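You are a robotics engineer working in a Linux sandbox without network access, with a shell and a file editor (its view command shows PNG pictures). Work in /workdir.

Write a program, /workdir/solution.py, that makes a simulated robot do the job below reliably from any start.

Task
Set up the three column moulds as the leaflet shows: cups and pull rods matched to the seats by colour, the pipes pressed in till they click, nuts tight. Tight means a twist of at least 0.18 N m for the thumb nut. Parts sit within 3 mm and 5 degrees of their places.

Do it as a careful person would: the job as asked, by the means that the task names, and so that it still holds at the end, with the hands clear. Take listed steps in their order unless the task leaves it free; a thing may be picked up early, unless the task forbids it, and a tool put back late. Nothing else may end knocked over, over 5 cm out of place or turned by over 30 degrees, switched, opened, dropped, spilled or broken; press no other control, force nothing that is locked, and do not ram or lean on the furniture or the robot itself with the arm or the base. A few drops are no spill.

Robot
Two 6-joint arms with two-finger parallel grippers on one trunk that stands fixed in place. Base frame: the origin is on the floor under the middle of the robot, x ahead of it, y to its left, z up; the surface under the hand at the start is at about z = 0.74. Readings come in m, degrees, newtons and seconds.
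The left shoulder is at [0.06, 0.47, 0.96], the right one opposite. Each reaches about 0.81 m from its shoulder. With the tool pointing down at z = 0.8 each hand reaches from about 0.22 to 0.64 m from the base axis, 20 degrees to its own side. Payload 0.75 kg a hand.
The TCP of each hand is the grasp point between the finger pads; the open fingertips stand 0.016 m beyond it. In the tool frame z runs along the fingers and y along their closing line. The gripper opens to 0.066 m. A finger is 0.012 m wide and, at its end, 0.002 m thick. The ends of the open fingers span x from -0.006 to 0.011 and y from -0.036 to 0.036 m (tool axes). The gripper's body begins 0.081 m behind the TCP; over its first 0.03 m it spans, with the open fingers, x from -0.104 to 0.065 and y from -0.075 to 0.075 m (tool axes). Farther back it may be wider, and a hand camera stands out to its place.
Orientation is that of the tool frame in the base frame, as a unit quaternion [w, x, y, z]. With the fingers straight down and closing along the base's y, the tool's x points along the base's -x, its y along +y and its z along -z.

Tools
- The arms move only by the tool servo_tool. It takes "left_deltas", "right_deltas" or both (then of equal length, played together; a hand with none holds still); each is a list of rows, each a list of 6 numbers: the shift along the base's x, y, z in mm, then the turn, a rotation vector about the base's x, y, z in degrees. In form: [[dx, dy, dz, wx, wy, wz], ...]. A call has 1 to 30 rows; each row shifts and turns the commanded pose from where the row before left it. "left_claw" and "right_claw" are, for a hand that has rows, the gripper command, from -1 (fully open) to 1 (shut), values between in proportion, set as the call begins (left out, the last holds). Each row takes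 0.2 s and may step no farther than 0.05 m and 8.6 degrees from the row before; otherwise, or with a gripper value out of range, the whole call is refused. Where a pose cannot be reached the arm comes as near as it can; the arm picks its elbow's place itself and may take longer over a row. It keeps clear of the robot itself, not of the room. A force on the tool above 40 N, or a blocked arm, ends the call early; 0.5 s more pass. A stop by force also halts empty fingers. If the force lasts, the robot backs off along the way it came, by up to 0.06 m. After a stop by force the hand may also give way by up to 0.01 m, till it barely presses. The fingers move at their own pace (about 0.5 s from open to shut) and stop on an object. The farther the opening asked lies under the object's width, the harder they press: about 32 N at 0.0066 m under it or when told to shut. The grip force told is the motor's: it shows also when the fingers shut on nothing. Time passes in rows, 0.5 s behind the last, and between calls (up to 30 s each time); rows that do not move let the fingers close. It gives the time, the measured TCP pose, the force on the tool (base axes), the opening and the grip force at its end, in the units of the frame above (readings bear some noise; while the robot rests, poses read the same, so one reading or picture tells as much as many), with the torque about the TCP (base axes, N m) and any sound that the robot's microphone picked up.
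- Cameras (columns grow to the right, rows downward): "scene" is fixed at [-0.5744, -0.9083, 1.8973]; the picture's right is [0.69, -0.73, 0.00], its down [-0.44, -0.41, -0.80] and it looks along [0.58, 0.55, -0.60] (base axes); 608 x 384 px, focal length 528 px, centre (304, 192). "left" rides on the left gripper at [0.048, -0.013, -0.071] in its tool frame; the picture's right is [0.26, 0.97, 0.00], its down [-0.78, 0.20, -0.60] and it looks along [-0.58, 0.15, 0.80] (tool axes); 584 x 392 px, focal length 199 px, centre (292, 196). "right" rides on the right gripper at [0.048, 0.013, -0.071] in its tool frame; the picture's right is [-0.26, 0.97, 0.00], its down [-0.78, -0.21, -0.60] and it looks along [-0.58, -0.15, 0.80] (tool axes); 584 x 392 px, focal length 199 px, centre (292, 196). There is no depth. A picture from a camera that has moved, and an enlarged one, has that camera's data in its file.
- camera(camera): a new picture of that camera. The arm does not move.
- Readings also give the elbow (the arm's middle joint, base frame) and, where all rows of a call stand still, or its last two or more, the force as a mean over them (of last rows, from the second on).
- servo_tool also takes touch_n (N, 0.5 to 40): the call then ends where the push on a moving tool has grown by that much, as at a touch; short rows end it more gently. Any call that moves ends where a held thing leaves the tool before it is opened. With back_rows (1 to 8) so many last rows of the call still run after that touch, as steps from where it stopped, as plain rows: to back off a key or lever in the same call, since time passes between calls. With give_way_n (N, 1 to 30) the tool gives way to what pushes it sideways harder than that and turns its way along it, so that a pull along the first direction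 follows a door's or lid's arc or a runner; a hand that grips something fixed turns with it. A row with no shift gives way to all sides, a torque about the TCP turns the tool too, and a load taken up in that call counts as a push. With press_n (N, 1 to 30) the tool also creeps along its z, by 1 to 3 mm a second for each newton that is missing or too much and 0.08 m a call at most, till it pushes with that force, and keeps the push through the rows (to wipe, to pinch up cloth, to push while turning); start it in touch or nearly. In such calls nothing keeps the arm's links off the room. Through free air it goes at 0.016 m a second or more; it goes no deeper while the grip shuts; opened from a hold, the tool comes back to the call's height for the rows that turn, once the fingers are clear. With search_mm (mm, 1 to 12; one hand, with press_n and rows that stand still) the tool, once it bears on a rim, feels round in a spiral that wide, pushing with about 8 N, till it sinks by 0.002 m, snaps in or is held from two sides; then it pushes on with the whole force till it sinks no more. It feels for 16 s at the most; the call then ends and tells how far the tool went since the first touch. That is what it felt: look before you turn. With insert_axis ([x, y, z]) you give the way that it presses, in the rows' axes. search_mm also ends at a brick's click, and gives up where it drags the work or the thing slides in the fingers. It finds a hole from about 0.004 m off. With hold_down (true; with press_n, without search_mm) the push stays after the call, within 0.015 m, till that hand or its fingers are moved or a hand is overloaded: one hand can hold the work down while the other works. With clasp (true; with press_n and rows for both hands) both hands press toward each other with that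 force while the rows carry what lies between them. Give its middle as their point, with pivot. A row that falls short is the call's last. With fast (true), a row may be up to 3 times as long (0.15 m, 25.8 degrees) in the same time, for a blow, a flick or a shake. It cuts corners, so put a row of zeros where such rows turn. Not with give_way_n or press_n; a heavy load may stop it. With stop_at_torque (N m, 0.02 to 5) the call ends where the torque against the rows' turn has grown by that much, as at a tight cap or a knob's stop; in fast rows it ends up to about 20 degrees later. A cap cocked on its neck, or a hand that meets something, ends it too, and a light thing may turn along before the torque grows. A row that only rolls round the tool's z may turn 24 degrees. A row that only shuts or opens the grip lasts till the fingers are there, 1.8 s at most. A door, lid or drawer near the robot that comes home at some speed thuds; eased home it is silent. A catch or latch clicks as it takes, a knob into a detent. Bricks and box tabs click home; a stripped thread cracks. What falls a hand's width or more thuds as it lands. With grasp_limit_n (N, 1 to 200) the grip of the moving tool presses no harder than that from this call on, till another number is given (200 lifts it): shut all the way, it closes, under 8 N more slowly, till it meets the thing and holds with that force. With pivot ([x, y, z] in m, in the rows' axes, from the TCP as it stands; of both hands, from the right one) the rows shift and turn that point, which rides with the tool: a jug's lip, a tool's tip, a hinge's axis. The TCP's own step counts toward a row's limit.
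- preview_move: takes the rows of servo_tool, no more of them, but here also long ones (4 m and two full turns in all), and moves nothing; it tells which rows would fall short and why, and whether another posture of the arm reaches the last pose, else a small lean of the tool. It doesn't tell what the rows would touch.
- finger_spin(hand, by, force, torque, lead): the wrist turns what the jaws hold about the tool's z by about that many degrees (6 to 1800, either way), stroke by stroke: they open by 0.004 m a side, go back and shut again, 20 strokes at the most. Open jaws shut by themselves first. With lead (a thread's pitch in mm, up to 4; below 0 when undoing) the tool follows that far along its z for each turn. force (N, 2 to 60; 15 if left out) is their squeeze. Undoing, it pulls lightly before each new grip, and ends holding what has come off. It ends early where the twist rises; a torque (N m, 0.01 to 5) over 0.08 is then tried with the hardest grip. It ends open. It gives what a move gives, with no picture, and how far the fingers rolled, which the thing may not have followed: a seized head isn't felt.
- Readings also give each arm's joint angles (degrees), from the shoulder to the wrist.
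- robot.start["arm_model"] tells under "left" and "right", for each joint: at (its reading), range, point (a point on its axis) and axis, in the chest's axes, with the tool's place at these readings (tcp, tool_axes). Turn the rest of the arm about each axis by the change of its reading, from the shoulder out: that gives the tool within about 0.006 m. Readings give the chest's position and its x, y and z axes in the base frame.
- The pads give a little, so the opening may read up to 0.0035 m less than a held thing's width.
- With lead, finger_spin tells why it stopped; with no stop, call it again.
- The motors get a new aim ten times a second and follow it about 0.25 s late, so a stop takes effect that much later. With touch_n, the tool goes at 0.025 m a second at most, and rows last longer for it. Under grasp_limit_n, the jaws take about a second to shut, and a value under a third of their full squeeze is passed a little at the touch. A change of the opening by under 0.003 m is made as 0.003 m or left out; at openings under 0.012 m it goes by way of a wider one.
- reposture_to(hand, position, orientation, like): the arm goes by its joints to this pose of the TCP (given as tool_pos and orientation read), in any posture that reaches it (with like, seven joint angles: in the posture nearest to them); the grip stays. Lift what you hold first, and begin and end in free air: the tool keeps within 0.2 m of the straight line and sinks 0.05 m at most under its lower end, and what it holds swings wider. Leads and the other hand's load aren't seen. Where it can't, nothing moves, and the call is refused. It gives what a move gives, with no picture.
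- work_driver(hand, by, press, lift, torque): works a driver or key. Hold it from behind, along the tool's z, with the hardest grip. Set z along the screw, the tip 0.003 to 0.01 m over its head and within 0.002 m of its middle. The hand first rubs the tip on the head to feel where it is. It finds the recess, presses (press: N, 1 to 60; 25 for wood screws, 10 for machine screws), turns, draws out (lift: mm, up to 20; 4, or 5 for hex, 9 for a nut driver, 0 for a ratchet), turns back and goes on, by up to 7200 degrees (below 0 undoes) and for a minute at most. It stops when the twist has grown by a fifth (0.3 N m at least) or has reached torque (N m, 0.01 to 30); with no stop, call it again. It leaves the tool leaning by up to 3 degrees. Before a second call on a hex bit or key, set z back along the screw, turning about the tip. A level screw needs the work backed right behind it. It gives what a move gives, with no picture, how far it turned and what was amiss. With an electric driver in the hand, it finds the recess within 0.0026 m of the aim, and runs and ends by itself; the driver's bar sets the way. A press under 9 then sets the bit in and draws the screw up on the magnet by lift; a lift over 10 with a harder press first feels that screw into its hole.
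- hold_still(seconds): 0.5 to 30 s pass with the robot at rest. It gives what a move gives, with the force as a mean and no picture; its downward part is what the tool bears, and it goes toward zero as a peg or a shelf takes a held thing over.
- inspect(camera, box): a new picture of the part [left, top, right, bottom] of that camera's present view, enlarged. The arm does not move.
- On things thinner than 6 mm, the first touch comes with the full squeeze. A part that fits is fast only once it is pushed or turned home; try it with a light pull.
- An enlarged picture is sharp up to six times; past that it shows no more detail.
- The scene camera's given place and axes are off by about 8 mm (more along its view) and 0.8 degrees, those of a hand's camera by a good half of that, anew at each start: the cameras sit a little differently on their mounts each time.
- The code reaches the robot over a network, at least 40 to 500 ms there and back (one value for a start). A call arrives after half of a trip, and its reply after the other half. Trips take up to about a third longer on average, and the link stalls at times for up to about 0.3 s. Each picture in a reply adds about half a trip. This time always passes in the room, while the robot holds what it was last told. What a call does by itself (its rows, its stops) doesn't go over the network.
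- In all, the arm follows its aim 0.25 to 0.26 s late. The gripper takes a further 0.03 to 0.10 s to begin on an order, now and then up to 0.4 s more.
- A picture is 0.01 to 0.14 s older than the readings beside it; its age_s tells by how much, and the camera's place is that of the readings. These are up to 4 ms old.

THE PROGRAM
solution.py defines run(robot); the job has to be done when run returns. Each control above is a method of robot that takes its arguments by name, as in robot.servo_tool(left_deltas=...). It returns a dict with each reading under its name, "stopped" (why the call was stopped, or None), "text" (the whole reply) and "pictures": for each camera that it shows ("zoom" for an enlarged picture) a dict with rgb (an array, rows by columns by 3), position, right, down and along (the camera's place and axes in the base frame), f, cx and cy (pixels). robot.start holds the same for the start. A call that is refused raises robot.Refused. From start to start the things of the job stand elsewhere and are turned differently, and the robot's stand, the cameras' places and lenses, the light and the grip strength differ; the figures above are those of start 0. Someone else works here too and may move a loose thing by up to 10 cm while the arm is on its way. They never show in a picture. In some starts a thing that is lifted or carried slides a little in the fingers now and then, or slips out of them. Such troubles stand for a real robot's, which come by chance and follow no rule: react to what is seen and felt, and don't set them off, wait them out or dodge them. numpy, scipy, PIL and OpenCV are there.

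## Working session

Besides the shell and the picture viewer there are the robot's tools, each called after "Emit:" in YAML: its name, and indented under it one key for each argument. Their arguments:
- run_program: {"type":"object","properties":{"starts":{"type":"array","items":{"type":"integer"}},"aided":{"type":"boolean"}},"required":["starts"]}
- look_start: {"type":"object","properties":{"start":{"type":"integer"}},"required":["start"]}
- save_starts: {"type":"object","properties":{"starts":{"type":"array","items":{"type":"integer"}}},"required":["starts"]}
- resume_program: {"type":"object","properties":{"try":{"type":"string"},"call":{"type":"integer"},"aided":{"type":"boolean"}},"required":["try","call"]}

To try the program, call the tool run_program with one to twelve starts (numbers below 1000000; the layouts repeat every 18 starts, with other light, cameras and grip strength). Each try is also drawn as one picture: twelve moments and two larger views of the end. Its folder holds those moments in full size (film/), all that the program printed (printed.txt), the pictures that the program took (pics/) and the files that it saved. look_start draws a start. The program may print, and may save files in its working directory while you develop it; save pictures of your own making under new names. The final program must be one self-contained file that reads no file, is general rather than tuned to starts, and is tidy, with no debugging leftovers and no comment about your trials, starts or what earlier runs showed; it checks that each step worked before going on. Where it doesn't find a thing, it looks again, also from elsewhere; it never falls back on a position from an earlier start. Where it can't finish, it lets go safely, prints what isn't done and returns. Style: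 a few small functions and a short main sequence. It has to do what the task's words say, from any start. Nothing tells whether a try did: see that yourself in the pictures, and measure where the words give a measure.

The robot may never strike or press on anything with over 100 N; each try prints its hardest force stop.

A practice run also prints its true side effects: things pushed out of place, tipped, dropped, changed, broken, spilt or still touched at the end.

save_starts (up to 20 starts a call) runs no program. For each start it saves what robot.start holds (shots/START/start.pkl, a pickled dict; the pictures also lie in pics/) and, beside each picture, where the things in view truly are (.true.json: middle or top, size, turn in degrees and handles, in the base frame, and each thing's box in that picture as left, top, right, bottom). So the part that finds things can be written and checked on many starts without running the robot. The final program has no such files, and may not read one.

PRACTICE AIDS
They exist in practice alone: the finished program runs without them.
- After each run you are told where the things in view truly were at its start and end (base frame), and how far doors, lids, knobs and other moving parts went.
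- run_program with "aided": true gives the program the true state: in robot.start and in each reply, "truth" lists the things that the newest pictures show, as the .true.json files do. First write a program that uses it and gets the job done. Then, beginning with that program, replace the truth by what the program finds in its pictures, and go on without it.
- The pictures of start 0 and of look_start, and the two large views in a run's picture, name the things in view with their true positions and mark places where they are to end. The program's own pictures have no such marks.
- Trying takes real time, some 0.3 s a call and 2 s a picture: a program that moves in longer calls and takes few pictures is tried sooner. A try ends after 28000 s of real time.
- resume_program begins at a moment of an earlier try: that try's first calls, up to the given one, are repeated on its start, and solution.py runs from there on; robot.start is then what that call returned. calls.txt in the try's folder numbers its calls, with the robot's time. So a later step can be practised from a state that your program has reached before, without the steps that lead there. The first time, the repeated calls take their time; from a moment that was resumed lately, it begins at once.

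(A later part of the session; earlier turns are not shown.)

```bash
cd /workdir; cat src/c_vision.py
```

```text
# ---------------------------------------------------------------- vision

SWELL, GRAIN = .3, 1.2
SEEN, FOUND, SURE = .35, .47, .65
LEEWAYS = ((3, .72), (10, .55))


def sample(image, pixels):
    return cv2.remap(image, pixels.astype(np.float32), None, cv2.INTER_LINEAR)


class View:
    """A picture, with the frame of the camera that took it and the things that it may show."""

    def __init__(self, picture, camera, things):
        self.camera, self.things = camera, things
        self.f, self.centre = picture["f"], np.array([picture["cx"], picture["cy"]]) - .5
        self.size = np.array(picture["rgb"].shape[1::-1])
        self.rgb = cv2.GaussianBlur(picture["rgb"].astype(np.float32), (0, 0), .6)
        r, g, b = np.moveaxis(np.log(self.rgb + 10), 2, 0)
        self.tone = np.dstack([(r + g + b) / 3, r - g, g - b])
        self.gradients = {}

    def project(self, points):
        return points[..., :2] / np.maximum(points[..., 2:], 5 * MM) * self.f + self.centre

    def normals(self, T, points, tangents):
        along = self.project(apply(T, points + 1e-5 * tangents)) - self.project(apply(T, points))
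        return along[:, ::-1] * [-1, 1] / (norm(along, axis=1)[:, None] + 1e-12)

    def shows(self, points):
        pixels = self.project(points)
        return (points[..., Z] > 20 * MM) & ((pixels > 5) & (pixels < self.size - 6)).all(-1)

    def gradient(self, blur):
        if blur not in self.gradients:
            tone = cv2.GaussianBlur(self.tone, (0, 0), blur) * (2.5 * blur)
            self.gradients[blur] = np.gradient(tone, axis=1), np.gradient(tone, axis=0)
        return self.gradients[blur]

    def scene(self, without):
        back = inv(self.camera.pose())
        return [(thing, back @ thing.pose()) for thing in self.things if thing.known and thing is not without]

    def cast(self, scene, rays):
        """For each ray, the length, material and upward slope of what it meets in the scene."""
        depth, material, slope = np.full(len(rays), FAR), np.zeros(len(rays), int), np.zeros(len(rays))
        units, up = rays / norm(rays, axis=1)[:, None], self.camera.pose()[Z, :3]
        for thing, T in scene:
            for solid in thing.solids:
                centre = apply(T, solid.centre)
                gap = centre @ centre - solid.radius ** 2
                near = np.flatnonzero(units @ centre > (np.sqrt(gap) if gap > 0 else -FAR))
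                if len(near):
                    with np.errstate(all="ignore"):
                        t, normal = solid.cast(inv(T)[:3, 3], rays[near] @ T[:3, :3])
                    first = t < depth[near]
                    hit = near[first]
                    depth[hit], material[hit] = t[first], solid.material
                    slope[hit] = normal[first] * (up @ T[:3, Z]) * (solid.material != FINGER)
        return depth, material, slope

    def showing(self, materials):
        """A mask of the pixels where one of these materials is expected."""
        u, v = np.meshgrid(*((np.arange(2, size, 4) - centre) / self.f for size, centre in zip(self.size, self.centre)))
        material = self.cast(self.scene(None), np.c_[u.ravel(), v.ravel(), np.ones(u.size)])[1]
        mask = np.isin(material, materials).astype(np.float32).reshape(u.shape)
        return cv2.resize(mask, self.size.tolist())[..., None]


def agreement(gradients, pixels, normals, contrast):
    """For each set of pixels, how well the picture's edges there agree with the expected ones."""
    steps = sum(np.einsum("mnk,nk->mn", sample(gradient, pixels), contrast * normal[:, None])
                for gradient, normal in zip(gradients, normals.T))
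    return np.tanh(1.5 * steps).mean(1)


class Outline:
    """Points on the edges of a thing at pose T that a view shows, or would show if nothing were in the way.
    Details finer than `grain` are left out."""

    def __init__(self, view, thing, T, alone=False, grain=.3 * MM):
        self.view, self.T, eye = view, T, inv(T)[:3, 3]
        step = max(.7 * MM, 4 * norm(eye) / view.f)
        edges = [edge for solid in thing.solids if solid.material != UNKNOWN for edge in solid.edges(eye, step)]
        local, tangents = (np.concatenate(column) for column in zip(*edges))
        shown = view.shows(apply(T, local)) | alone
        local, tangents = local[shown], tangents[shown]
        points, normals = apply(T, local), view.normals(T, local, tangents)
        aside = np.c_[normals, 0 * normals[:, 0]] * grain / 2
        hits = view.cast([(thing, T)] + ([] if alone else view.scene(thing)), np.r_[points - aside, points + aside])
        depth, material, slope = (hit.reshape(2, -1) for hit in hits)
        contrast = CONTRAST[material[1]] - CONTRAST[material[0]]
        contrast[:, 0] += .35 * (material[0] == material[1]) * (slope[1] - slope[0])
        keep = ((depth.max(0) > 1 - MM / points[:, Z]) & (norm(contrast, axis=1) > .15)
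                & (material != UNKNOWN).all(0))
        self.local, self.tangents, self.normals = local[keep], tangents[keep], normals[keep]
        points, contrast = points[keep], contrast[keep]
        self.outward = np.clip(20 * (depth[1] - depth[0]), -1, 1)[keep]
        self.count, self.pixels = len(points), view.project(points)
        self.contrast = contrast / (contrast ** 2).sum(1)[:, None]
        self.scale = view.f / points[:, Z]
        J = (T[:2, :3] - (points[:, :2] / points[:, 2:])[..., None] * T[Z, :3]) * self.scale[:, None, None]
        self.J = np.concatenate([J, np.cross(self.local[:, None], J)], 2)

    def width(self, root):
        """How many pixels it moves under motions of this spread."""
        return np.sqrt(((self.J @ root) ** 2).sum((1, 2)).mean())

    def score(self, guesses, root, step):
        """How well the picture shows it after each of the motions `root @ guess`, which lie `step` apart."""
        blur = 2 ** np.clip(np.round(np.log2(self.width(root) * step / 4)), 0, 3)
        some = slice(None, None, self.count // 120 + 1)
        moves = guesses @ (self.J[some].reshape(-1, 6) @ root).T
        pixels = self.pixels[some] + moves.reshape(len(guesses), -1, 2)
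        return agreement(self.view.gradient(blur), pixels, self.normals[some], self.contrast[some])

    def match(self, reach):
        """For each point, how many pixels off the nearest fitting edge lies, and how well it fits."""
        offsets, along = np.arange(-reach - 2, reach + 2.01, .5), self.normals[:, None, ::-1] * [-1, 1]
        line = self.pixels[:, None] + offsets[:, None] * self.normals[:, None]
        rgb, tone = (sum(sample(image, np.clip(line + k * along, 0, self.view.size - 1)) for k in (-1, 0, 1)) / 3
                     for image in (self.view.rgb, self.view.tone))
        steep, offsets = norm(rgb[:, 3:-1] - rgb[:, 1:-3], axis=2), offsets[3:-3]
        before, here, after = steep[:, :-2], steep[:, 1:-1], steep[:, 2:]
        likeness = ((tone[:, 6:] - tone[:, :-6]) * self.contrast[:, None]).sum(2)
        weight = np.clip(2 * likeness, 0, 1) * (here >= before) * (here > after)
        offsets = offsets + np.clip((before - after) / np.minimum(before - 2 * here + after, -1e-6), -1, 1) / 4
        best = np.arange(self.count), (weight * np.exp(-(offsets / reach) ** 2)).argmax(1)
        return offsets[best], weight[best]


class Fit:
    """The pose of a thing in one or two views. Its quality is the share of the outline that was found."""

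    def __init__(self, views, thing, within=None):
        self.thing, self.quality = thing, 0.0
        outlines = [Outline(view, thing, inv(view.camera.pose()) @ thing.pose()) for view in views]
        self.outlines = [outline for outline in outlines if outline.count >= 12]
        self.count = sum(outline.count for outline in self.outlines)
        if not self.count:
            return
        starts = [inv(outline.T) for outline in self.outlines]
        self.J = np.concatenate([thing.jacobian(outline.view.camera) for outline in self.outlines])
        self.before = self.J @ Frame.cov @ self.J.T + block_diag(*[spread(.15, .1)] * len(starts))
        prior, self.change = np.linalg.inv(self.before), np.zeros(len(self.J))
        area = self.before if within is None else np.linalg.inv(prior + np.linalg.inv(within))
        for share, reach in ((1, 0), (1 / 16, 0), (0, 3), (0, 2), (0, 1.5)):
            if min(outline.count for outline in self.outlines) < 6:
                return
            steps, found = (self.search(area * share), 0) if share else self.solve(reach, prior)
            poses = [outline.T @ from_twist(step) for outline, step in zip(self.outlines, steps.reshape(-1, 6))]
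            self.change = np.concatenate([to_twist(start @ T) for start, T in zip(starts, poses)])
            if reach != 1.5 and steps.any():
                self.outlines = [Outline(outline.view, thing, T) for outline, T in zip(self.outlines, poses)]
        self.quality = found

    def search(self, cov, swarm=400):
        """The best small motion within the covariance, by a swarm of guesses that closes in."""
        root, n = np.linalg.cholesky(cov), len(cov)
        pairs = list(zip(self.outlines, root.reshape(-1, 6, n)))
        width = max(outline.width(rows) for outline, rows in pairs)
        guesses, step = np.r_[np.zeros((1, n)), RNG.normal(size=(2 * swarm, n)) * 1.2], 1.0
        while width * step > 1:
            score = np.average([outline.score(guesses, rows, step) for outline, rows in pairs], 0,
                               [min(outline.count, 75) for outline in self.outlines])
            best, step = guesses[np.argsort(.002 * (guesses ** 2).sum(1) - score)[:swarm // 20]], step * .6
            jumps = RNG.normal(size=(swarm, n)) * RNG.uniform(.2, .9, (swarm, 1)) * step
            guesses = np.r_[best, np.repeat(best, 20, 0) + jumps]
        return root @ guesses[0]

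    def solve(self, reach, prior):
        """Robust least squares on the nearest edges. Each view may show the outline a little too wide or narrow."""
        n, columns = len(prior), []
        for outline in self.outlines:
            noise = np.hypot(1, .3 * MM * outline.scale)
            offsets, weights = outline.match(reach * np.round(np.median(noise)))
            columns.append((np.einsum("nk,nkj->nj", outline.normals, outline.J) / noise[:, None],
                            (outline.outward / noise)[:, None], offsets / noise, weights,
                            np.full(outline.count, min(2, 150 / outline.count))))
        moves, swells, *rest = zip(*columns)
        J, (offsets, weights, worth) = np.c_[block_diag(*moves), block_diag(*swells)], map(np.concatenate, rest)
        prior, change = block_diag(prior, np.eye(n // 6) / SWELL ** 2), np.r_[self.change, np.zeros(n // 6)]
        step = np.zeros(len(prior))
        for _ in range(5):
            w = weights * worth / (1 + ((offsets - J @ step) * 2.5 / reach) ** 2) ** 2
            cov = np.linalg.inv(J.T @ (J * w[:, None]) + prior)
            step = cov @ (J.T @ (w * offsets) - prior @ change)
        self.after = cov[:n, :n]
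        self.swell = step[n:]  # dev
        return step[:n], np.average(weights * (abs(offsets - J @ step) < .8), weights=worth)

    def accept(self):
        Frame.observe(self.J, self.change, self.before, self.after)

    def pose(self):
        return self.thing.pose() @ from_twist(self.change[:6])

    def coverage(self):
        """The share of the thing's outline that nothing hides in the first view."""
        outline = self.outlines[0]
        return outline.count / Outline(outline.view, self.thing, outline.T, alone=True).count

    def merit(self):
        """The quality, less where the inside of the outline does not have the thing's colour."""
        material = self.thing.solids[0].material
        if not self.quality or material == WOOD:
            return self.quality
        outline, view, own = self.outlines[0], self.outlines[0].view, CONTRAST[material, 1:]
        ends = outline.pixels[RNG.integers(outline.count, size=(2, 600))]
        pixels = ends[0] + RNG.uniform(size=(600, 1)) * (ends[1] - ends[0])
        rays = np.c_[(pixels - view.centre) / view.f, np.ones(600)]
        inside = view.cast([(self.thing, outline.T)] + view.scene(self.thing), rays)[1] == material
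        hues = sample(view.tone, pixels[None])[0][inside, 1:]
        if norm(own) > .3:
            share = 2.5 * (hues @ own / norm(own) > np.maximum(.2, .8 * norm(hues, axis=1))).sum()
        else:
            share = 1.15 * (norm(hues, axis=1) < .17).sum()
        self.share = share / max(1, len(hues))  # dev
        return self.quality * min(1, share / len(hues) if len(hues) else 1) ** 2


def track(views, thing, leeways=()):
    """Fits a known thing to these views, with more leeway if it seems to have moved, and takes the fit in."""
    fit = Fit(views, thing)
    for mm, enough in leeways:
        if fit.count > 25 and fit.quality < enough:
            before = Frame.cov.copy()
            thing.stir(mm)
            wider = Fit(views, thing)
            if wider.quality > max(fit.quality + .12, FOUND):
                fit = wider
            else:
                Frame.cov = before
    if fit.quality > SEEN:
        fit.accept()
    return fit


def scan(view, mask, thing, rest, yaws, cell=.08):
    """Tries a thing in this resting pose all over the table. Gives the best scores with their poses."""
    back, step, found = inv(view.camera.pose()), (3.2 if len(yaws) == 1 else 7) * MM, []
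    ticks = np.arange(-cell / 2, cell / 2, step) + step / 2
    offsets = np.array(box(ticks, ticks, [0]))
    for centre in box(np.arange(.26, .72, cell), np.arange(-.52, .56, cell), [0]):
        middle = apply(back, centre + rest[:3, 3])
        if view.shows(middle + offsets @ back[:3, :3].T).any():
            outline = Outline(view, thing, back @ pose(centre) @ rest, alone=True, grain=step * GRAIN)
            some = slice(None, None, outline.count // 70 + 1)
            blur = 2 ** np.clip(np.round(np.log2(.5 * step * view.f / middle[Z])), 0, 3)
            gradients = [gradient * mask for gradient in view.gradient(blur)]
            for yaw in yaws:
                T = pose(centre) @ turn(Z, yaw) @ rest
                pixels = view.project(apply(back @ T, outline.local[some]) + (offsets @ back[:3, :3].T)[:, None])
                normals = view.normals(back @ T, outline.local[some], outline.tangents[some])
                scores = agreement(gradients, pixels, normals, outline.contrast[some])
                found.append((scores.max(), pose(offsets[scores.argmax()]) @ T))
    return sorted(found, key=lambda option: -option[0])
```

```bash
cd /workdir; cat src/d_arm.py src/e_plan.py
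```

```text
# ---------------------------------------------------------------- arms

UPPER_ARM, FOREARM, HAND, FULL_OPENING = 0.30594, 0.3, 0.1997, 0.066
SHOULDERS = dict(left=np.array([.06, .47, .96]), right=np.array([.06, -.47, .96]))
JOINTS = ((Z, 0), (Y, 0), (Y, UPPER_ARM), (Z, FOREARM), (Y, 0), (Z, 0))
SAG = np.array([0, -.8, -.45, 0, -.25, 0]) * DEG
PLAY = np.array([.2, .6, .1, 0, 0, 0]) * DEG
STILL = [0.0] * 6
STIFFNESS = np.array([80, 240, 250, 25, 50, 15])


def links(q):
    return [shift(z=length) @ turn(axis, angle) for (axis, length), angle in zip(JOINTS, q)]


def forward(side, q):
    return np.linalg.multi_dot([pose(SHOULDERS[side]), *links(q), shift(z=HAND)])


def inverse(side, T):
    x, y, z = T[:3, 3] - HAND * T[:3, Z] - SHOULDERS[side]
    elbow = np.arccos(np.clip((x * x + y * y + z * z - UPPER_ARM ** 2 - FOREARM ** 2) / (2 * UPPER_ARM * FOREARM), -1, 1))
    swing = np.arctan2(y, x)
    lift = np.arctan2(np.hypot(x, y), z) - np.arctan2(FOREARM * np.sin(elbow), UPPER_ARM + FOREARM * np.cos(elbow))
    W = (turn(Z, swing) @ turn(Y, lift + elbow)).T @ T
    return np.array([swing, lift, elbow, np.arctan2(W[Y, Z], W[X, Z]), np.arccos(np.clip(W[Z, Z], -1, 1)),
                     np.arctan2(W[Z, Y], -W[Z, X])])


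def read_pose(reply, side):
    return pose(reply[side + "_tool_pos"], Rotation.from_quat(np.roll(reply[side + "_orientation"], -1)).as_matrix())


def camera_pose(picture):
    axes = np.c_[picture["right"], picture["down"], picture["along"]]
    return pose(picture["position"], Rotation.from_matrix(axes).as_matrix())


class Linkage:
    """The chain of frames from the shoulder to the tool, its camera and its fingers."""

    def __init__(self, start, side):
        self.side, self.opening = side, None
        self.chain = [Frame(None, pose(SHOULDERS[side]), spread(6, .7))]
        for (axis, _), deg in zip(JOINTS, (1, 1, 1, 2, 2, 2)):
            self.chain.append(Frame(self.chain[-1], np.eye(4), spread(.3, np.where(np.arange(3) == axis, deg, .05))))
        self.tool = Frame(self.chain[-1], shift(z=HAND), spread(.5, .12))
        mount = inv(read_pose(start, side)) @ camera_pose(start["pictures"][side])
        self.camera = Frame(self.tool, mount, spread((3, 3, 6), .6))
        self.fingers = Frame(self.tool, np.eye(4), spread(.4, .4))
        self.fingers.known, self.fingers.kind = True, "fingers"
        self.q = inverse(side, read_pose(start, side))
        self.sense(read_pose(start, side), start[side + "_opening"])

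    def sense(self, T, opening):
        """Takes in a read pose. The tool's small unmodelled error fades with the way gone."""
        q = inverse(self.side, T)
        keep = np.exp(-norm(q - self.q) / (25 * DEG))
        self.tool.loosen(spread(.5, .12) * (1 - keep ** 2), keep)
        self.tool.fix, self.q = from_twist(to_twist(self.tool.fix) * keep), q
        for frame, link in zip(self.chain[1:], links(q)):
            frame.nominal = link
        if self.opening is None or abs(opening - self.opening) > .15 * MM:
            self.opening, self.fingers.solids = opening, hand_shape(opening)

    def true_pose(self, q):
        nominal = [self.chain[0].nominal, *links(q), self.tool.nominal]
        return np.linalg.multi_dot([T @ frame.fix for T, frame in zip(nominal, self.chain + [self.tool])])

    def joints(self, T, rounds=3):
        """The joint readings at which the tool truly is at T."""
        aim = T
        for _ in range(rounds):
            q = inverse(self.side, aim)
            aim = T @ inv(self.true_pose(q)) @ forward(self.side, q)
        return inverse(self.side, aim)


class Arm(Linkage):
    """Moves by joint angles, with each joint's command led by the friction it has to overcome."""

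    def __init__(self, robot, side):
        super().__init__(robot.start, side)
        self.robot, self.held, self.reply, self.heard = robot, None, robot.start, ""
        self.command = self.q + SAG
        self.lens = {key: robot.start["pictures"][side][key] for key in ("f", "cx", "cy")}

    def rows_to(self, command):
        start, self.command = self.command, command
        for n in range(1, 200):
            poses = [forward(self.side, q) for q in np.linspace(start, command, n + 1)]
            rows = np.array([np.r_[(B - A)[:3, 3] / MM, to_twist(B @ inv(A))[3:] / DEG] for A, B in zip(poses, poses[1:])])
            if norm(rows[:, :3], axis=1).max() < 40 and norm(rows[:, 3:], axis=1).max() < 8:
                break
        return rows.tolist()

    def send(self, rows, opening=None):
        claw = {} if opening is None else {self.side + "_claw": float(1 - 2 * opening / FULL_OPENING)}
        for i in range(0, len(rows), 30):
            self.reply = self.robot.servo_tool(**{self.side + "_deltas": rows[i:i + 30]}, **claw)
            self.sense(read_pose(self.reply, self.side), self.reply[self.side + "_opening"])
            self.heard += str(self.reply.get("heard") or "")
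            if self.reply["stopped"]:
                self.command = self.q + SAG
                raise Trouble(f"the {self.side} arm was stopped: {self.reply['stopped']}")

    def follow(self, path, opening=None, wait=0, gently=True, touching=False):
        """Goes through joint readings. In free air the command's offset is learnt from the end pose."""
        rows, q, slack = [STILL] * wait, self.q, np.clip(self.command - self.q - SAG, -PLAY, PLAY)
        for goal in path:
            q, slack = goal, np.clip(slack + 5 * (goal - q), -PLAY, PLAY)
            rows += self.rows_to(q + SAG + slack)
        while gently and norm(rows[-1][:3]) + 3 * norm(rows[-1][3:]) > .12:
            rows += np.outer((.45, .55), rows.pop()).tolist()
        self.send(rows, opening)
        if not touching and not self.pressing():
            self.command += (.6 if gently else 1) * (self.q + SAG + slack - self.command)

    def line(self, start, end, step):
        """Joint readings along a straight line between two true poses of the tool."""
        twist = to_twist(inv(start) @ end)
        n = int(max(norm(twist[:3]) / step, norm(twist[3:]) / (6 * DEG))) + 1
        return [self.joints(start @ from_twist(twist * (k + 1) / n)) for k in range(n)]

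    def slide(self, T, step=8 * MM, **options):
        self.follow(self.line(self.tool.pose(), T, step), **options)

    def rise(self, z, step=8 * MM, **options):
        self.slide(shift(z=z) @ self.tool.pose(), step, **options)

    def rates(self, point):
        """How a point of the tool moves with each joint."""
        places = np.array([apply(self.true_pose(self.q + step), point) for step in np.eye(7, 6) * 1e-6])
        return (places[:6] - places[6]).T * 1e6

    def settle(self, T, point, across, below, above):
        """Corrects the pose until this point of the tool is where it belongs. The wrist does the fine work."""
        for tries in range(7):
            miss = apply(self.tool.pose(), point) - apply(T, point)
            twisted = norm(to_twist(inv(T) @ self.tool.pose())[3:])
            rough = norm(miss[:2]) > 3 * MM or miss[Z] > above or twisted > 1.5 * DEG
            if self.pressing() and miss[Z] > -below:
                break
            if miss[Z] < -below or rough and tries < 4:
                self.follow([self.joints(T)])
            elif norm(miss[:2]) > across:
                nudge = np.linalg.solve(self.rates(point)[:2, 3:5], .85 * miss[:2])
                self.follow([self.q - np.r_[0, 0, 0, np.clip(nudge, -2 * DEG, 2 * DEG), 0]])
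            else:
                break

    def push(self, q, point, force):
        """Sends the joints so far past q that this point of the tool presses straight down."""
        goal = q + SAG - force * self.rates(point)[Z] / STIFFNESS
        rows = [row for command in np.linspace(self.command, goal, 4)[1:] for row in self.rows_to(command)]
        self.send(rows + [STILL] * 2)

    def pressing(self):
        """Whether the tool bears on something, by more than the joints' friction can feign."""
        return self.reply[self.side + "_force"][Z] > 10

    def twist(self):
        """The torque about the tool's own axis."""
        return self.reply[self.side + "_torque"] @ self.tool.pose()[:3, Z]

    def grip(self, opening):
        self.send([STILL] * 3, opening)

    def holding(self):
        return self.held and self.opening > self.held.width / 2

    def photograph(self, points=None):
        """A picture from the hand's camera, enlarged to just show these points."""
        size = 2 * np.array([self.lens["cx"], self.lens["cy"]])
        zoom = 1
        if points is not None:
            x, y, z = apply(inv(self.camera.pose()), points).T
            pixels = np.clip(size / 2 + self.lens["f"] * np.c_[x, y] / np.maximum(z, MM)[:, None], 0, size)
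            zoom = np.clip((size / (1.25 * np.ptp(pixels, axis=0) + 12)).min(), 1, 6)
        if zoom < 1.2:
            picture = self.robot.camera(camera=self.side)["pictures"][self.side]
        else:
            half = size / 2 / zoom
            centre = np.clip((pixels.min(0) + pixels.max(0)) / 2, half, size - half)
            area = np.r_[centre - half, centre + half].round().astype(int).tolist()
            picture = self.robot.inspect(camera=self.side, box=area)["pictures"]["zoom"]
        self.sense(camera_pose(picture) @ inv(self.camera.nominal), self.opening)
        return picture


# ---------------------------------------------------------------- parts and planning

# For each kind: the width between the fingers, and the heights at which their pads take it from above and from below.
GRIPS = dict(cup=(51.2, 18, 9), pipe=(44, 108, 108), brace=(58, 9, 9), nut=(26.6, 15, 9), rod=(15, 168, 168),
             collar=(56, 27, 23))
# The tilts, in degrees, at which a part can come to rest.
TILTS = dict(cup=(0, 90, 180), pipe=(0, 90), nut=(0, 54, 90, 180), rod=(0, 93.6), collar=(0, 59, 90, 180))
PAD = np.array([3, 0, 9]) * MM
LOWEST = np.array([-100, -80, 18, -150, 22, -170]) * DEG
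HIGHEST = np.array([120, 78, 150, 150, 121, 170]) * DEG


class Part(Frame):
    """A part, with its origin at its foot. `give` is how its pose may change for each mm that it is pushed."""

    def __init__(self, kind, colour):
        super().__init__(None, np.eye(4), spread(0, 0))
        self.kind, self.colour, self.solids = kind, colour, shape(kind, colour)
        self.name = f"{colour} {kind}" if colour in SEAT_X else kind
        self.known = self.upset = self.clicked = False
        self.home = self.goal = self.place = None
        self.misses = []
        self.width, *self.grip_heights = np.array(GRIPS.get(kind, (0, 0, 0))) * MM
        self.cloud = np.concatenate([points for solid in self.solids
                                     for points, _ in solid.edges(np.array([1., 0, 0]), 15 * MM)])
        self.height, self.give = self.cloud[:, Z].max(), spread(0, 0)
        self.tried = np.zeros(2 * len(self.grips()))

    def middle(self):
        return apply(self.pose(), np.array([0, 0, self.height / 2]))

    def points(self):
        return apply(self.pose(), self.cloud)

    def flip(self):
        return shift(z=self.height) @ turn(X, np.pi)

    def rests(self):
        """The ways in which it may rest on a level surface, each with the headings that make a difference."""
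        if self.kind in ("base", "brace"):
            return [(np.eye(4), np.arange(0, 360 if self.kind == "base" else 180, 5) * DEG)]
        yaws = np.arange(0, 180 if self.kind == "pipe" else 360, 9 if self.height > .1 else 20) * DEG
        poses = {deg: turn(X, deg * DEG) @ shift(z=-self.height / 2) for deg in TILTS[self.kind]}
        return [(shift(z=-apply(T, self.cloud)[:, Z].min()) @ T, yaws if deg % 180 else [0]) for deg, T in poses.items()]

    def lay(self, T):
        """Assumes that it rests somewhere near T. Gives the covariance of a close search."""
        lift, slant = dict(base=(.3, .1), nut=(3, 10)).get(self.kind, (4, 5) if self.upset else (2.5, 1))
        level, swing = shift(z=self.height / 2) @ pose(axes=T[:3, :3].T), 15 if self.height < .1 else 4
        self.put(None, T, about(level, spread((50, 50, lift), (slant, slant, 20))))
        self.give = about(level, spread((1, 1, lift / 20), (slant / 10, slant / 10, .3 if self.kind == "base" else .7)))
        return about(level, spread((5, 5, 99), (99, 99, 4 if self.kind == "brace" else swing)))

    def hang(self, parent, T, give, mm):
        """Assumes that it is at T on this parent, to within so many mm."""
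        self.put(parent, T, give * mm ** 2)
        self.give, self.known = give, True

    def lose(self):
        self.put(None, self.pose(), spread(0, 0))
        self.known, self.upset = False, True

    def miss(self):
        """Gives it up where it was thought to be, and trusts a new find there less."""
        self.misses.append(self.middle())
        self.lose()

    def stir(self, mm):
        """Allows for its having been pushed by about this much, along with what it stands on."""
        self.loosen(self.give * mm ** 2)
        if isinstance(self.parent, Part):
            self.parent.stir(mm)

    def gape(self):
        return min(FULL_OPENING, self.width + 18 * MM)

    def spins(self):
        """The turns about its axis that leave it the same."""
        return np.arange(0, 360, dict(brace=180, nut=45).get(self.kind, 15)) * DEG

    def grips(self):
        """Poses of the tool on the part, with the lean of each."""
        most = dict(brace=72, pipe=96, rod=96).get(self.kind, 168)
        offsets = np.arange(-72, 73, 18) * MM if self.kind == "brace" else [0]
        return [(lean * DEG, shift(x, 0, self.grip_heights[abs(lean) > 90]) @ turn(Y, np.pi - lean * DEG) @ pose(-PAD))
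                for lean in range(-most, most + 1, 12) for x in offsets]


class Place:
    """Where a part goes: a pose on the part at another place, or on the table.

    In mm over that pose: `entry` is the rim that the foot has to pass, `over` anything higher that is in
    the way, and `slack` how high the part may stay. `play` is how far it may lie to the side.
    """

    def __init__(self, on, nominal, parts=(), entry=0, over=0, slack=0, play=2):
        self.on, self.nominal, self.parts, self.part = on, nominal, parts, None
        self.entry, self.over, self.slack, self.play = np.array([entry, max(entry, over), slack, play]) * MM
        self.spin, self.aside = 0, np.zeros(2)

    def pose(self):
        return self.on.part.pose() @ self.nominal if self.on else self.nominal

    def aim(self, arm, z, T=np.eye(4)):
        """The tool's pose that holds its part this high over the place."""
        return shift(*self.aside, z) @ self.pose() @ T @ turn(Z, self.spin) @ inv(arm.held.pose()) @ arm.tool.pose()

    def height(self, part):
        return (part.pose() - self.pose())[Z, 3]

    def distance(self, part):
        """How far the part's middle lies beside the place's axis."""
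        return norm(apply(inv(self.pose()), part.middle())[:2])

    def holds(self, part, aside):
        return (tilt(inv(self.pose()) @ part.pose()) < 5 * DEG and self.distance(part) < aside
                and -5 * MM < self.height(part) < self.slack + 3 * MM)


def hand_balls(opening):
    """The hand as balls (x, y, z, radius) in the tool frame."""
    d = np.linspace(0, 96, 13)
    xs = (-1.4 - .33 * d, 3.5 - .05 * d, np.minimum(8.3 + .21 * d + 14 * (d > 35), 32))
    ys = (opening / MM / 2 + .09 * d, opening / MM / 2 + 2.2 + .41 * d)
    fingers = [np.c_[x, side * y, 16 - d, 0 * d] for x in xs for y in ys for side in (-1, 1)]
    blocks = ((box((-20, 0, 20), np.linspace(-63, 63, 8), (-93, -118)), 13),
              (box(np.linspace(-92, 53, 9), (-15, 15), (-93, -122)), 13),
              (box([48], (-15, 0, 15), [-76]), 12), (box([0], [0], (-150, -175, -200)), 45))
    return np.concatenate(fingers + [np.c_[centres, np.full(len(centres), r)] for centres, r in blocks]) * MM


def strain(q):
    """How awkward a posture is: stretched, near the wrist's singularity or twisted."""
    if (q < LOWEST).any() or (q > HIGHEST).any():
        return np.inf
    _, _, elbow, twist, bend, roll = q / DEG
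    return (max(0, 45 - elbow) / 10) ** 2 + (max(0, 40 - bend) / 15) ** 2 + (twist / 60) ** 2 + (roll / 300) ** 2


class Room:
    """What the hands have to keep clear of."""

    def __init__(self, parts, without=None):
        self.solids = [(solid, inv(part.pose()), apply(part.pose(), solid.centre)) for part in parts
                       if part.known and part is not without or part.kind == "base" for solid in part.solids
                       if part.kind != "base" or solid.material < RINGS]
        self.back = max(parts[0].middle()[X], .45) + .15
        self.floor = np.clip(without.points()[:, Z].min(), TABLE, TRAY) if without else TRAY

    def clearance(self, arm, T, q, balls):
        elbow = apply(pose(SHOULDERS[arm.side]) @ turn(Z, q[0]) @ turn(Y, q[1]), np.array([0, 0, UPPER_ARM]))
        points = np.r_[apply(T, balls[:, :3]), np.linspace(T[:3, 3] - HAND * T[:3, Z], elbow, 8)]
        radii = np.r_[balls[:, 3], np.full(8, .04)]
        behind = self.back + .25 * (points[:, Z] - TABLE) - points[:, X] + np.maximum(0, abs(points[:, Y]) - .25)
        above = (points[:, Z] - radii).min() - self.floor
        gap = min(.04, min(above, 3 * above) + 8 * MM, (behind - radii).min())
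        low, high = (points - radii[:, None]).min(0), (points + radii[:, None]).max(0)
        for solid, back, centre in self.solids:
            if norm(centre - np.clip(centre, low, high)) - solid.radius < gap:
                gap = min(gap, (solid.distance(apply(back, points)) - radii).min())
        return gap

    def best_spin(self, arm, place, spins, grip, opening, rise):
        """The cost and the spin of the best way to hold this grip at a place and up to `rise` above."""
        options = []
        for spin in spins:
            T = place @ turn(Z, spin) @ grip
            if T[Z, Z] < -.2 and abs(T[Z, Y]) < .3 and abs(np.clip(q := inverse(arm.side, T), LOWEST, HIGHEST) - q).max() < .25:
                poses = [shift(z=z) @ T for z in (0, rise / 2, rise)]
                qs = [arm.joints(T, 1) for T in poses]
                options.append((max(map(strain, qs)) + 30 * T[Z, Y] ** 2 + T[Z, Z] + 1, spin, poses, qs))
        best, balls = (np.inf, None), hand_balls(opening) if options else None
        for cost, spin, poses, qs in sorted(options, key=lambda option: option[0]):
            if cost < best[0]:
                gap = min(self.clearance(arm, T, q, balls) for T, q in zip(poses, qs))
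                best = min(best, (cost + (max(0, 12 - gap / MM) / 4) ** 2 if gap > -2 * MM else np.inf, spin),
                           key=lambda option: option[0])
        return best

    def path(self, arm, goal, balls):
        """Joint readings that lead to the goal: straight, or up, across and down, or by a point drawn at random."""
        def gap(q):
            return self.clearance(arm, arm.true_pose(q), q, balls)

        def moved(q, way):
            T = pose(way) @ forward(arm.side, q)
            wrist = T[:3, 3] - HAND * T[:3, Z] - SHOULDERS[arm.side]
            T[:2, 3] -= wrist[:2] * max(0, 1 - np.sqrt(max(.01, .596 ** 2 - wrist[Z] ** 2)) / norm(wrist[:2]))
            return np.clip(inverse(arm.side, T), LOWEST, HIGHEST)

        def ways():
            heights = np.array([forward(arm.side, q)[Z, 3] for q in (arm.q, goal)])
            yield [goal]
            for rises in heights.max() + np.arange(0, .25, .03)[:, None] - heights:
                yield [moved(q, (0, 0, z)) for q, z in zip((arm.q, goal), rises)] + [goal]
            for _ in range(60):
                first, last = (moved(q, RNG.uniform((-.02, -.02, 0), (.01, .02, .12))) for q in (arm.q, goal))
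                yield [first, moved(first + RNG.uniform() * (last - first), RNG.uniform((-.2, -.05, -.03), (0, .05, .15))), last, goal]

        best, enough = (-np.inf, None), min(.025, gap(arm.q) - 3 * MM, gap(goal) - 3 * MM)
        for count, path in enumerate(ways()):
            least = np.inf
            for a, b in zip([arm.q] + path, path):
                for q in np.linspace(a, b, int(abs(b - a).max() / (3 * DEG)) + 2)[1:]:
                    least = min(least, gap(q)) if least > best[0] else least
            best = max(best, (least, path), key=lambda option: option[0])
            if best[0] >= min(enough, .025 if count < 9 else .015):
                break
        return best[1]
```

```bash
cd /workdir; cat src/f_job.py
```

```text
# ---------------------------------------------------------------- looking

def note(*words): pass  # dev
UNITS = np.r_[[MM] * 3, [DEG] * 3]  # dev


def guesses(view, part, anyhow):
    """For each way and level on which a part may rest: how far to trust it, the resting pose and likely poses."""
    base, brace = view.things[:2]
    levels = [TABLE if part is base else TRAY]
    if part.upset and part not in (base, brace):
        levels += [TABLE + BOARD_TOP * MM] + [brace.points()[:, Z].max()] * bool(brace.place)
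    mask = view.showing([BACKGROUND, WOOD] if part.upset else [BACKGROUND])
    for level in levels:
        for rest, yaws in part.rests()[:None if anyhow else 1]:
            rest, likely = shift(z=level) @ rest, []
            for score, T in scan(view, mask, part, rest, yaws):
                supported = level == levels[0] or base.solids[0].distance(apply(inv(base.pose()), [[*T[:2, 3], TABLE]])) < .01
                distinct = all(abs(T - other)[:3, 3].max() > .015 or abs(T - other).max() > .5 for other in likely)
                if score > .12 and supported and distinct and len(likely) < (16 if part.kind in ("base", "nut") else 6):
                    likely.append(T)
            yield (1 if tilt(rest) < .1 and part is not brace else .88) * (1 if level == levels[0] else .9), rest, likely


def spot(view, part, anyhow):
    """The places at which a view may show a lost part, the best first: the merit, the middle, the guess and its fit."""
    taken = [thing.middle() for thing in view.things[2:] if isinstance(thing, Part) and thing.known]
    finds, best = [], 0
    for trust, rest, likely in guesses(view, part, anyhow):
        for T in likely:
            for _ in range(3 if best < SURE * trust or T is likely[0] else 0):
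                fit = Fit([view], part, part.lay(T))
                merit = fit.quality and trust * fit.merit() * fit.coverage()
                if merit < .25:
                    break
                middle, way = apply(fit.pose(), [0, 0, part.height / 2]), fit.pose() @ inv(rest)
                if all(norm(middle - other) > .022 for other in taken):
                    finds.append((merit * .85 ** sum(norm(middle - miss) < .015 for miss in part.misses), middle, T, fit))
                    best = max(best, finds[-1][0])
                T = shift(*apply(way, [0, 0, rest[Z, 3]])[:2]) @ turn(Z, heading(way)) @ rest
        if best > SURE and not part.upset:
            break
    finds.sort(key=lambda find: -find[0])
    return [find for i, find in enumerate(finds) if all(norm(find[1] - better[1]) > .03 for better in finds[:i])]


def stations(jitter):
    """Places to look at the table from: the side, the tool's pose and the corners of what it shows."""
    for x, z, lean, near, far, ys in ((.3, 1.14, 14, .25, .65, (-.07, -.31, .1, .27)),
                                      (.3, 1.03, 2, .21, .46, (-.04, -.22, -.4, .06, .22, .38)),
                                      (.43, 1.02, 16, .38, .65, (-.1, -.25, -.42, .1, .25, .4))):
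        for y in ys + RNG.uniform(-jitter, jitter, len(ys)):
            corners = box((near, far), (y - .17, y + .17), [TRAY]) + [(far - .055, y, .9)]
            yield "left" if y > 0 else "right", shift(x, y, z) @ turn(Y, np.pi - lean * DEG), np.array(corners)


class Bench:
    """The two arms and the parts, and the ways to see and to handle them."""

    def __init__(self, robot):
        self.arms = [Arm(robot, side) for side in SHOULDERS]
        self.base, self.brace = Part("base", "wood"), Part("brace", "wood")
        self.cups, self.rods = ({colour: Part(kind, colour) for colour in SEAT_X} for kind in ("cup", "rod"))
        self.pipes, self.collars, self.nuts = ([Part(kind, colour) for _ in range(n)] for kind, colour, n in
                                               (("pipe", "white", 3), ("collar", "black", 3), ("nut", "black", 2)))
        self.parts = [self.base, self.brace, *self.cups.values(), *self.collars, *self.pipes, *self.rods.values(), *self.nuts]
        self.sites, self.away = [], set(self.arms)
        for arm in self.arms:
            self.look([arm])

    def other(self, arm):
        return self.arms[arm is self.arms[0]]

    def view(self, arm, points):
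        return View(arm.photograph(points), arm.camera, self.parts + [arm.fingers for arm in self.arms])

    def look(self, arms, first=(), points=None, others=0):
        """Takes a picture from each of these hands. Fits the base, these parts and so many others near them."""
        views = [self.view(arm, points) for arm in arms]
        for arm, view in zip(arms, views):
            if not arm.held:
                track([view], arm.fingers)
        fits = {part: track(views, part, LEEWAYS) for part in (self.base, *first) if part.known}
        centre = first[0].middle() if first else arms[0].tool.pose()[:3, 3]
        near = sorted((part for part in self.parts if part.known), key=lambda part: norm(part.middle() - centre))
        return views, fits | {part: track(views, part) for part in near[:others] if part not in fits}

    def watch(self, arm, part, rim):
        """Looks closely from both hands at a part and at what stands round the point `rim`. Gives the part's fit."""
        placed = [thing for thing in self.parts if thing.place and thing is not part]
        guides = sorted(placed, key=lambda thing: norm(thing.points() - rim, axis=1).min())[:3]
        for guide in guides:
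            guide.loosen(guide.give)
        self.base.stir(.3)
        points = np.r_[part.points(), rim + box((-.04, .04), (-.04, .04), (-.03, 0))]
        fits = self.look([arm, self.other(arm)], [*guides, part], points)[1]
        fit = fits.pop(part)
        if sum(each.count for each in fits.values()) > 100 and max(each.quality for each in fits.values()) < SEEN:
            self.base.lose()
        return fit

    def find(self, arm, view, part, anyhow):
        """Looks all over a view for a lost part. Doubtful finds are decided in enlarged pictures."""
        last, finds = part.pose(), spot(view, part, anyhow)
        if finds and finds[0][0] < SURE:
            doubtful, finds = [find for find in finds[:3] if find[0] > SEEN + .03], []
            for _, middle, T, _ in doubtful:
                if all(find[0] < SURE for find in finds):
                    finds += spot(self.view(arm, apply(T, part.cloud)), part, anyhow)
                    note("closer", part.name, _d[0] if (_d := [f for f in doubtful if f[1] is middle][0]) else 0, middle / MM, *[(round(f[0], 2), f[1] / MM, round(tilt(f[2]) / DEG)) for f in finds[-2:]])
        merit, _, T, fit = max(finds + [(FOUND, None, last, None)], key=lambda find: find[0])
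        part.lay(T)
        if fit:
            fit.accept()
            part.known = True
            note("found", part.name, merit, part.middle() / MM, tilt(part.pose()) / DEG)

    def search(self, effort=0):
        """Looks from one station after another until every part is known, first where it or its like was seen."""
        tour, fresh = list(stations(.03 * (effort > 1))), not self.base.known and not self.base.upset
        for count in range(len(tour)):
            lost = [part for part in self.parts if not part.known]
            if not lost:
                return
            hints = [part.middle() for part in lost[:1] + self.parts if part.kind == lost[0].kind and part.middle()[Z] > TABLE]
            if hints and (count >= 4 or not fresh):
                tour.sort(key=lambda station: norm(station[2].mean(0) - hints[0]))
            side, T, corners = tour.pop(0)
            arm = self.arms[side == "right"]
            self.travel(arm, T, FULL_OPENING)
            (view,), missed = self.look([arm], points=corners, others=len(self.parts))[0], set()
            for part in lost:
                if not missed & {part.name, "base"}:
                    self.find(arm, view, part, count >= 4 or not fresh)
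                    missed |= set() if part.known else {part.name}

    # ------------------------------------------------------------ moving

    def park(self, arm):
        """Puts a hand where it is out of the way and sees the base from the side."""
        side = np.sign(SHOULDERS[arm.side][Y])
        x, y = np.clip(self.base.middle()[:2], (.47, -.12), (.56, .12))
        T = shift(x - .21, y + .27 * side, 1.04) @ turn(Z, -50 * DEG * side) @ turn(Y, np.pi - 46 * DEG)
        arm.follow(self.way(arm, T), FULL_OPENING, gently=False)
        self.away.discard(arm)
        if self.base.known:
            self.look([arm], others=5)

    def way(self, arm, T):
        balls = hand_balls(FULL_OPENING)
        if arm.held:
            cloud = apply(inv(arm.tool.pose()), arm.held.points())
            balls = np.r_[balls, np.c_[cloud, np.zeros(len(cloud))]]
        return Room(self.parts + [self.other(arm).fingers], arm.held).path(arm, arm.joints(T), balls)

    def travel(self, arm, T, opening=None):
        """Moves a hand through free air, after parking the other one."""
        if self.other(arm) in self.away:
            self.park(self.other(arm))
        self.away.add(arm)
        arm.follow(self.way(arm, T), opening, gently=False)

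    # ------------------------------------------------------------ taking

    def approach(self, arm, part, aim):
        """Brings the open fingers round a part, to the tool pose `aim()`."""
        def above(z):
            return shift(z=part.points()[:, Z].max() - apply(aim(), PAD)[Z] + z) @ aim()

        self.travel(arm, above(.037), part.gape())
        for again in (True, False):
            part.loosen(part.give)
            fits = self.look([arm], [part], others=7)[1]
            gone = [thing for thing, fit in fits.items() if not thing.place and
                    (fit.merit() < .3 if thing is part else fit.count > 60 and fit.quality < .15)]
            for thing in gone:
                thing.miss()
            if gone:
                raise Trouble(f"the {gone[0].name} is not where it was")
            if again:
                arm.slide(above(.017))
        arm.settle(above(.017), PAD, 1.5 * MM, 6 * MM, 6 * MM)
        arm.slide(shift(z=2 * MM) @ aim())
        arm.settle(aim(), PAD, 1.2 * MM, 1.5 * MM, 2 * MM)
        if (arm.tool.pose() - aim())[Z, 3] > 6 * MM:
            raise Trouble(f"the hand does not get down to the {part.name}")

    def pick(self, arm, part, grip):
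        self.approach(arm, part, lambda: part.pose() @ grip)
        if part.goal.distance(part) > .04:
            part.home = part.pose()
            if tilt(part.home) < 4 * DEG and part.home[Z, 3] < TRAY + 5 * MM and part.kind in ("cup", "pipe", "collar"):
                self.sites.append(part.home[:3, 3])
        arm.grip(0)
        if abs(arm.opening - part.width + MM) > 4 * MM:
            part.lose()
            raise Trouble(f"the fingers did not get the {part.name}")
        arm.held, arm.heard = part, ""
        part.hang(arm.tool, inv(grip), about(grip @ pose(PAD), spread((1, .2, 1), (.8, 2, .8))), 1.5)
        self.lift(arm)
        note("in hand", part.name, arm.opening / MM, arm.reply[arm.side + "_gripper_force"])

    @staticmethod
    def lift(arm):
        """Lifts the held part off the table, or out of the place that it was going to."""
        part = arm.held
        out = part.goal.over + .01 - part.goal.height(part) if part.goal.distance(part) < .04 else 0
        arm.rise(max(.035, out), gently=False)

    def stops(self, part, lying):
        """Free poses on the table in which to set a part down, upright or lying."""
        room, rest, cloud = Room(self.parts, part), part.rests()[lying + (lying and part.kind in ("nut", "collar"))][0], np.r_[part.cloud, part.cloud * (.4, .4, 1)]
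        sites = [np.r_[apply(part.home if part.parent else part.pose(), [0, 0, part.height / 2])[:2], TRAY]] * lying
        poses = []
        for site in sites + sorted(self.sites, key=lambda site: abs(site[Y])):
            for T in [pose(site) @ turn(Z, yaw * DEG) @ rest for yaw in range(0, 360 if lying else 1, 30)]:
                free = all(solid.distance(apply(back @ T, cloud)).min() > 6 * MM for solid, back, _ in room.solids)
                if free and all(abs(T - other).max() > .04 for other in poses):
                    poses.append(T)
        return poses[:30 if lying else 4]

    def route(self, part, place, fussy):
        """The cheapest way of a part to its place: the cost, the arm, the end and the grip to take it by,
        and the pose in which to set it down on the way, if it has to be taken anew.
        A hand that leans backward is avoided, since the part then hides its own foot from the camera."""
        room, ends = Room(self.parts, part), [np.eye(4)] + [part.flip()] * int(part.kind == "pipe" and tilt(part.pose()) > 1)
        grips = [(arm, lean, grip) for arm in self.arms for lean, grip in part.grips()]

        def costs(T, opening=part.gape(), rise=.04):
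            return part.tried + [room.best_spin(arm, T, part.spins(), grip, opening, rise)[0] for arm, _, grip in grips]

        first, stops, tables = np.array([costs(part.pose() @ end) for end in ends]), [None], []
        last = costs(place.pose(), part.width + 6 * MM, place.over + .02) + [
            fussy * (lean / (30 * DEG)) ** 2 + 6 * (lean < 0) + 20 * abs(apply(grip, PAD)[X]) for _, lean, grip in grips]
        onward = [last]
        for lying, bearable in ((False, 7), (True, 22)) if part is not self.brace else ():
            if (first[:, None] + onward).min() > bearable:
                stops += self.stops(part, lying)
                tables += [costs(T) for T in stops[len(tables) + 1:]]
                for _ in range(2):
                    onward = [last] + [table + 5 + (table + onward).min() for table in tables]
        totals = first[:, None] + onward
        end, stop, index = np.unravel_index(totals.argmin(), totals.shape)
        return totals.min(), part, index, ends[end], stops[stop]

    def fetch(self, place, fussy):
        """Takes the handiest part for a place in a grip in which it can be put in. Gives the arm."""
        for _ in range(5):
            parts = [part for part in place.parts if part.known and not part.place]
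            routes = [self.route(part, place, fussy) for part in [part for part in parts if part.goal is place] or parts]
            if not routes:
                raise Trouble(f"no {place.parts[0].name} is in sight")
            cost, part, index, end, stop = min(routes, key=lambda route: route[0])
            if cost == np.inf:
                part.miss()
                raise Trouble(f"no arm can bring the {part.name} to its place")
            arm, (_, grip) = self.arms[index // len(part.grips())], part.grips()[index % len(part.grips())]
            note("fetch", part.name, cost, (arm.side, round(_ / DEG)), "" if stop is None else "relay %s %.0f" % (stop[:3, 3] / MM, tilt(stop) / DEG))
            if end[Z, 3]:
                part.hang(None, part.pose() @ end, part.give, 2)
            part.goal, spin = place, Room(self.parts, part).best_spin(arm, part.pose(), part.spins(), grip, part.gape(), .04)[1]
            part.tried[index] += 1
            self.pick(arm, part, turn(Z, spin) @ grip)
            if stop is None:
                return arm
            self.set_down(arm, [stop])
        raise Trouble(f"the {part.name} does not come to lie well")

    # ------------------------------------------------------------ putting

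    def bring(self, arm, places):
        """Carries the held part over the first of these places at which it can be put well. Gives that place."""
        part, options = arm.held, []
        room, grip = Room(self.parts, part), inv(part.pose()) @ arm.tool.pose()
        for place in places:
            cost, place.spin = room.best_spin(arm, place.pose(), part.spins(), grip, part.width + 6 * MM, place.over + .015)
            options.append((max(cost, 8), place))
        cost, place = min(options, key=lambda option: option[0])
        if cost == np.inf:
            raise Trouble(f"the {part.name} cannot be put down in this grip")
        place.aside = np.zeros(2)
        self.travel(arm, place.aim(arm, place.over + .025))
        part.stir(1)
        return place

    def sight(self, arm, place, z):
        """Measures where the held part is against the rim at this height over its place."""
        for enough in (FOUND, SEEN):
            if not arm.holding():
                raise Trouble(f"the {arm.held.name} has left the fingers")
            fit = self.watch(arm, arm.held, place.pose()[:3, 3] + [0, 0, z])
            if not self.base.known:
                raise Trouble("the base is not where it was")
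            if fit.quality > enough:
                return
            arm.held.stir(3)
        raise Trouble(f"the {arm.held.name} cannot be made out in the fingers")

    def hover(self, arm, place, z, T=np.eye(4)):
        """Holds the part a little over the height z, and measures it there."""
        if place.height(arm.held) < z - 6 * MM:
            arm.rise(z - place.height(arm.held), 4 * MM, touching=True)
        arm.slide(place.aim(arm, z + 2 * MM, T))
        arm.held.stir(.4)
        self.sight(arm, place, z)

    @staticmethod
    def line_up(arm, place, z, T=np.eye(4)):
        """Brings the held part's foot over its place, to half a millimetre."""
        arm.settle(place.aim(arm, z, T), apply(inv(arm.tool.pose()), arm.held.pose()[:3, 3]), .5 * MM, 2 * MM, 4 * MM)
        note("lined up", arm.held.name, to_twist(inv(shift(z=z) @ place.pose() @ T) @ arm.held.pose()) / UNITS, place.aside / MM)

    @staticmethod
    def lower(arm, place, z):
        """Moves the held part's foot straight to this height over its place. Tells how high it stays."""
        way = place.pose()[:3, 3] + [*place.aside, z] - arm.held.pose()[:3, 3]
        arm.slide(pose(way) @ arm.tool.pose(), 4 * MM, touching=True)
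        note("lowered", arm.held.name, z * 1000, (arm.held.pose() - place.pose())[:3, 3] / MM)
        return place.height(arm.held)

    def enter(self, arm, place):
        """Gets the held part past the rim and down to its place, as told by the arm's giving way and by sight.
        If it keeps meeting the rim, it is tried nearer and farther, since depth is what a camera judges worst."""
        bottom = place.slack - 4 * MM
        depths = [z for z in (place.entry - 8 * MM, place.entry - 16 * MM) if z > bottom + 2 * MM]
        depths += [place.slack + 5 * MM] * int(place.entry > place.slack + .03) + [bottom]
        sight = (place.pose() - self.other(arm).camera.pose())[:2, 3]
        for offset in (0, 0, 0, 1.2, -1.2, 0, 2.4, -2.4):
            place.aside = offset * MM * sight / norm(sight)
            self.hover(arm, place, place.entry + 4.5 * MM)
            self.line_up(arm, place, place.entry + 4.5 * MM)
            if all(self.lower(arm, place, z) < min(place.entry - 2 * MM, max(z, place.slack) + 8 * MM) for z in depths):
                arm.held.stir(1)
                self.sight(arm, place, place.entry)
                note("down", arm.held.name, to_twist(inv(place.pose()) @ arm.held.pose()) / UNITS)
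                if place.holds(arm.held, 10 * MM) or "snap" in arm.heard:
                    return
        raise Trouble(f"the {arm.held.name} does not go in")

    def release(self, arm, place):
        """Lets go, lifts the hand clear and checks the part."""
        part, arm.held, T = arm.held, None, arm.tool.pose()
        part.clicked = "snap" in arm.heard
        part.lose()
        arm.grip(part.gape())
        arm.settle(T, PAD, 2.5 * MM, 6 * MM, 6 * MM)
        arm.rise(part.points()[:, Z].max() - apply(arm.tool.pose(), PAD)[Z] + .03)
        self.confirm(arm, part, place)
        if not (part.place if place.on else part.known):
            raise Trouble(f"the {part.name} does not stand at its place")

    def confirm(self, arm, part, place):
        """Looks whether a part that has left the hand is at this place, askew on it, or gone."""
        last, parent, yaw = part.pose(), place.on and place.on.part, heading(inv(place.pose()) @ part.pose())
        part.hang(parent, place.nominal @ shift(z=place.slack) @ turn(Z, yaw), spread(1, 1), 1.5)
        quality = self.watch(arm, part, place.pose()[:3, 3] + [0, 0, place.entry]).quality
        note("released", part.name, quality, to_twist(inv(place.pose()) @ part.pose()) / UNITS)
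        if parent and quality > SEEN and place.holds(part, 4 * MM):
            x, y, z = apply(inv(place.pose()), part.middle())
            yaw = heading(inv(place.pose()) @ part.pose())
            T = shift(*np.clip((x, y), -place.play, place.play), np.clip(z - part.height / 2, 0, place.slack * 1.2))
            T = T @ turn(Z, round(yaw / np.pi) * np.pi if part is self.brace else yaw)
            part.hang(parent, place.nominal @ T, spread((place.play / MM / 10,) * 2 + (.05,), .03), 4)
            part.place, place.part = place, part
        elif quality > FOUND and place.height(part) > -5 * MM:
            part.hang(None, part.pose(), spread(1, .7), 1)
        else:
            part.hang(None, last, part.give, 0)
            part.lose()
        part.upset = not part.known

    def set_down(self, arm, poses):
        place = self.bring(arm, [Place(None, T) for T in poses])
        self.watch(arm, arm.held, place.pose()[:3, 3])
        arm.slide(place.aim(arm, 6 * MM))
        self.lower(arm, place, -3 * MM)
        self.release(arm, place)

    def empty(self, arm):
        """Frees a hand. What it holds stays at its place if it is there, else it is put back."""
        part = arm.held
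        if not arm.holding():
            if part:
                part.lose()
            arm.held = None
            arm.grip(min(FULL_OPENING, arm.opening + 18 * MM))
            if arm.tool.pose()[Z, 3] < TABLE + .22:
                arm.rise(.05)
        elif part.goal.holds(part, 4 * MM):
            self.release(arm, part.goal)
        else:
            self.lift(arm)
            homes = [part.home] * int(tilt(part.home) < 4 * DEG or part is self.brace)
            self.set_down(arm, homes + ([] if part is self.brace else self.stops(part, False) + self.stops(part, True)))

    def recover(self, effort):
        """Frees the hands and looks for what is lost, first at its place if it was lost close to it."""
        for arm in list(self.away):
            self.empty(arm)
        for part in self.parts:
            if self.base.known and not part.known and part.goal and not part.goal.part and part.goal.distance(part) < .04:
                self.confirm(self.arms[0], part, part.goal)
        self.search(effort)
```

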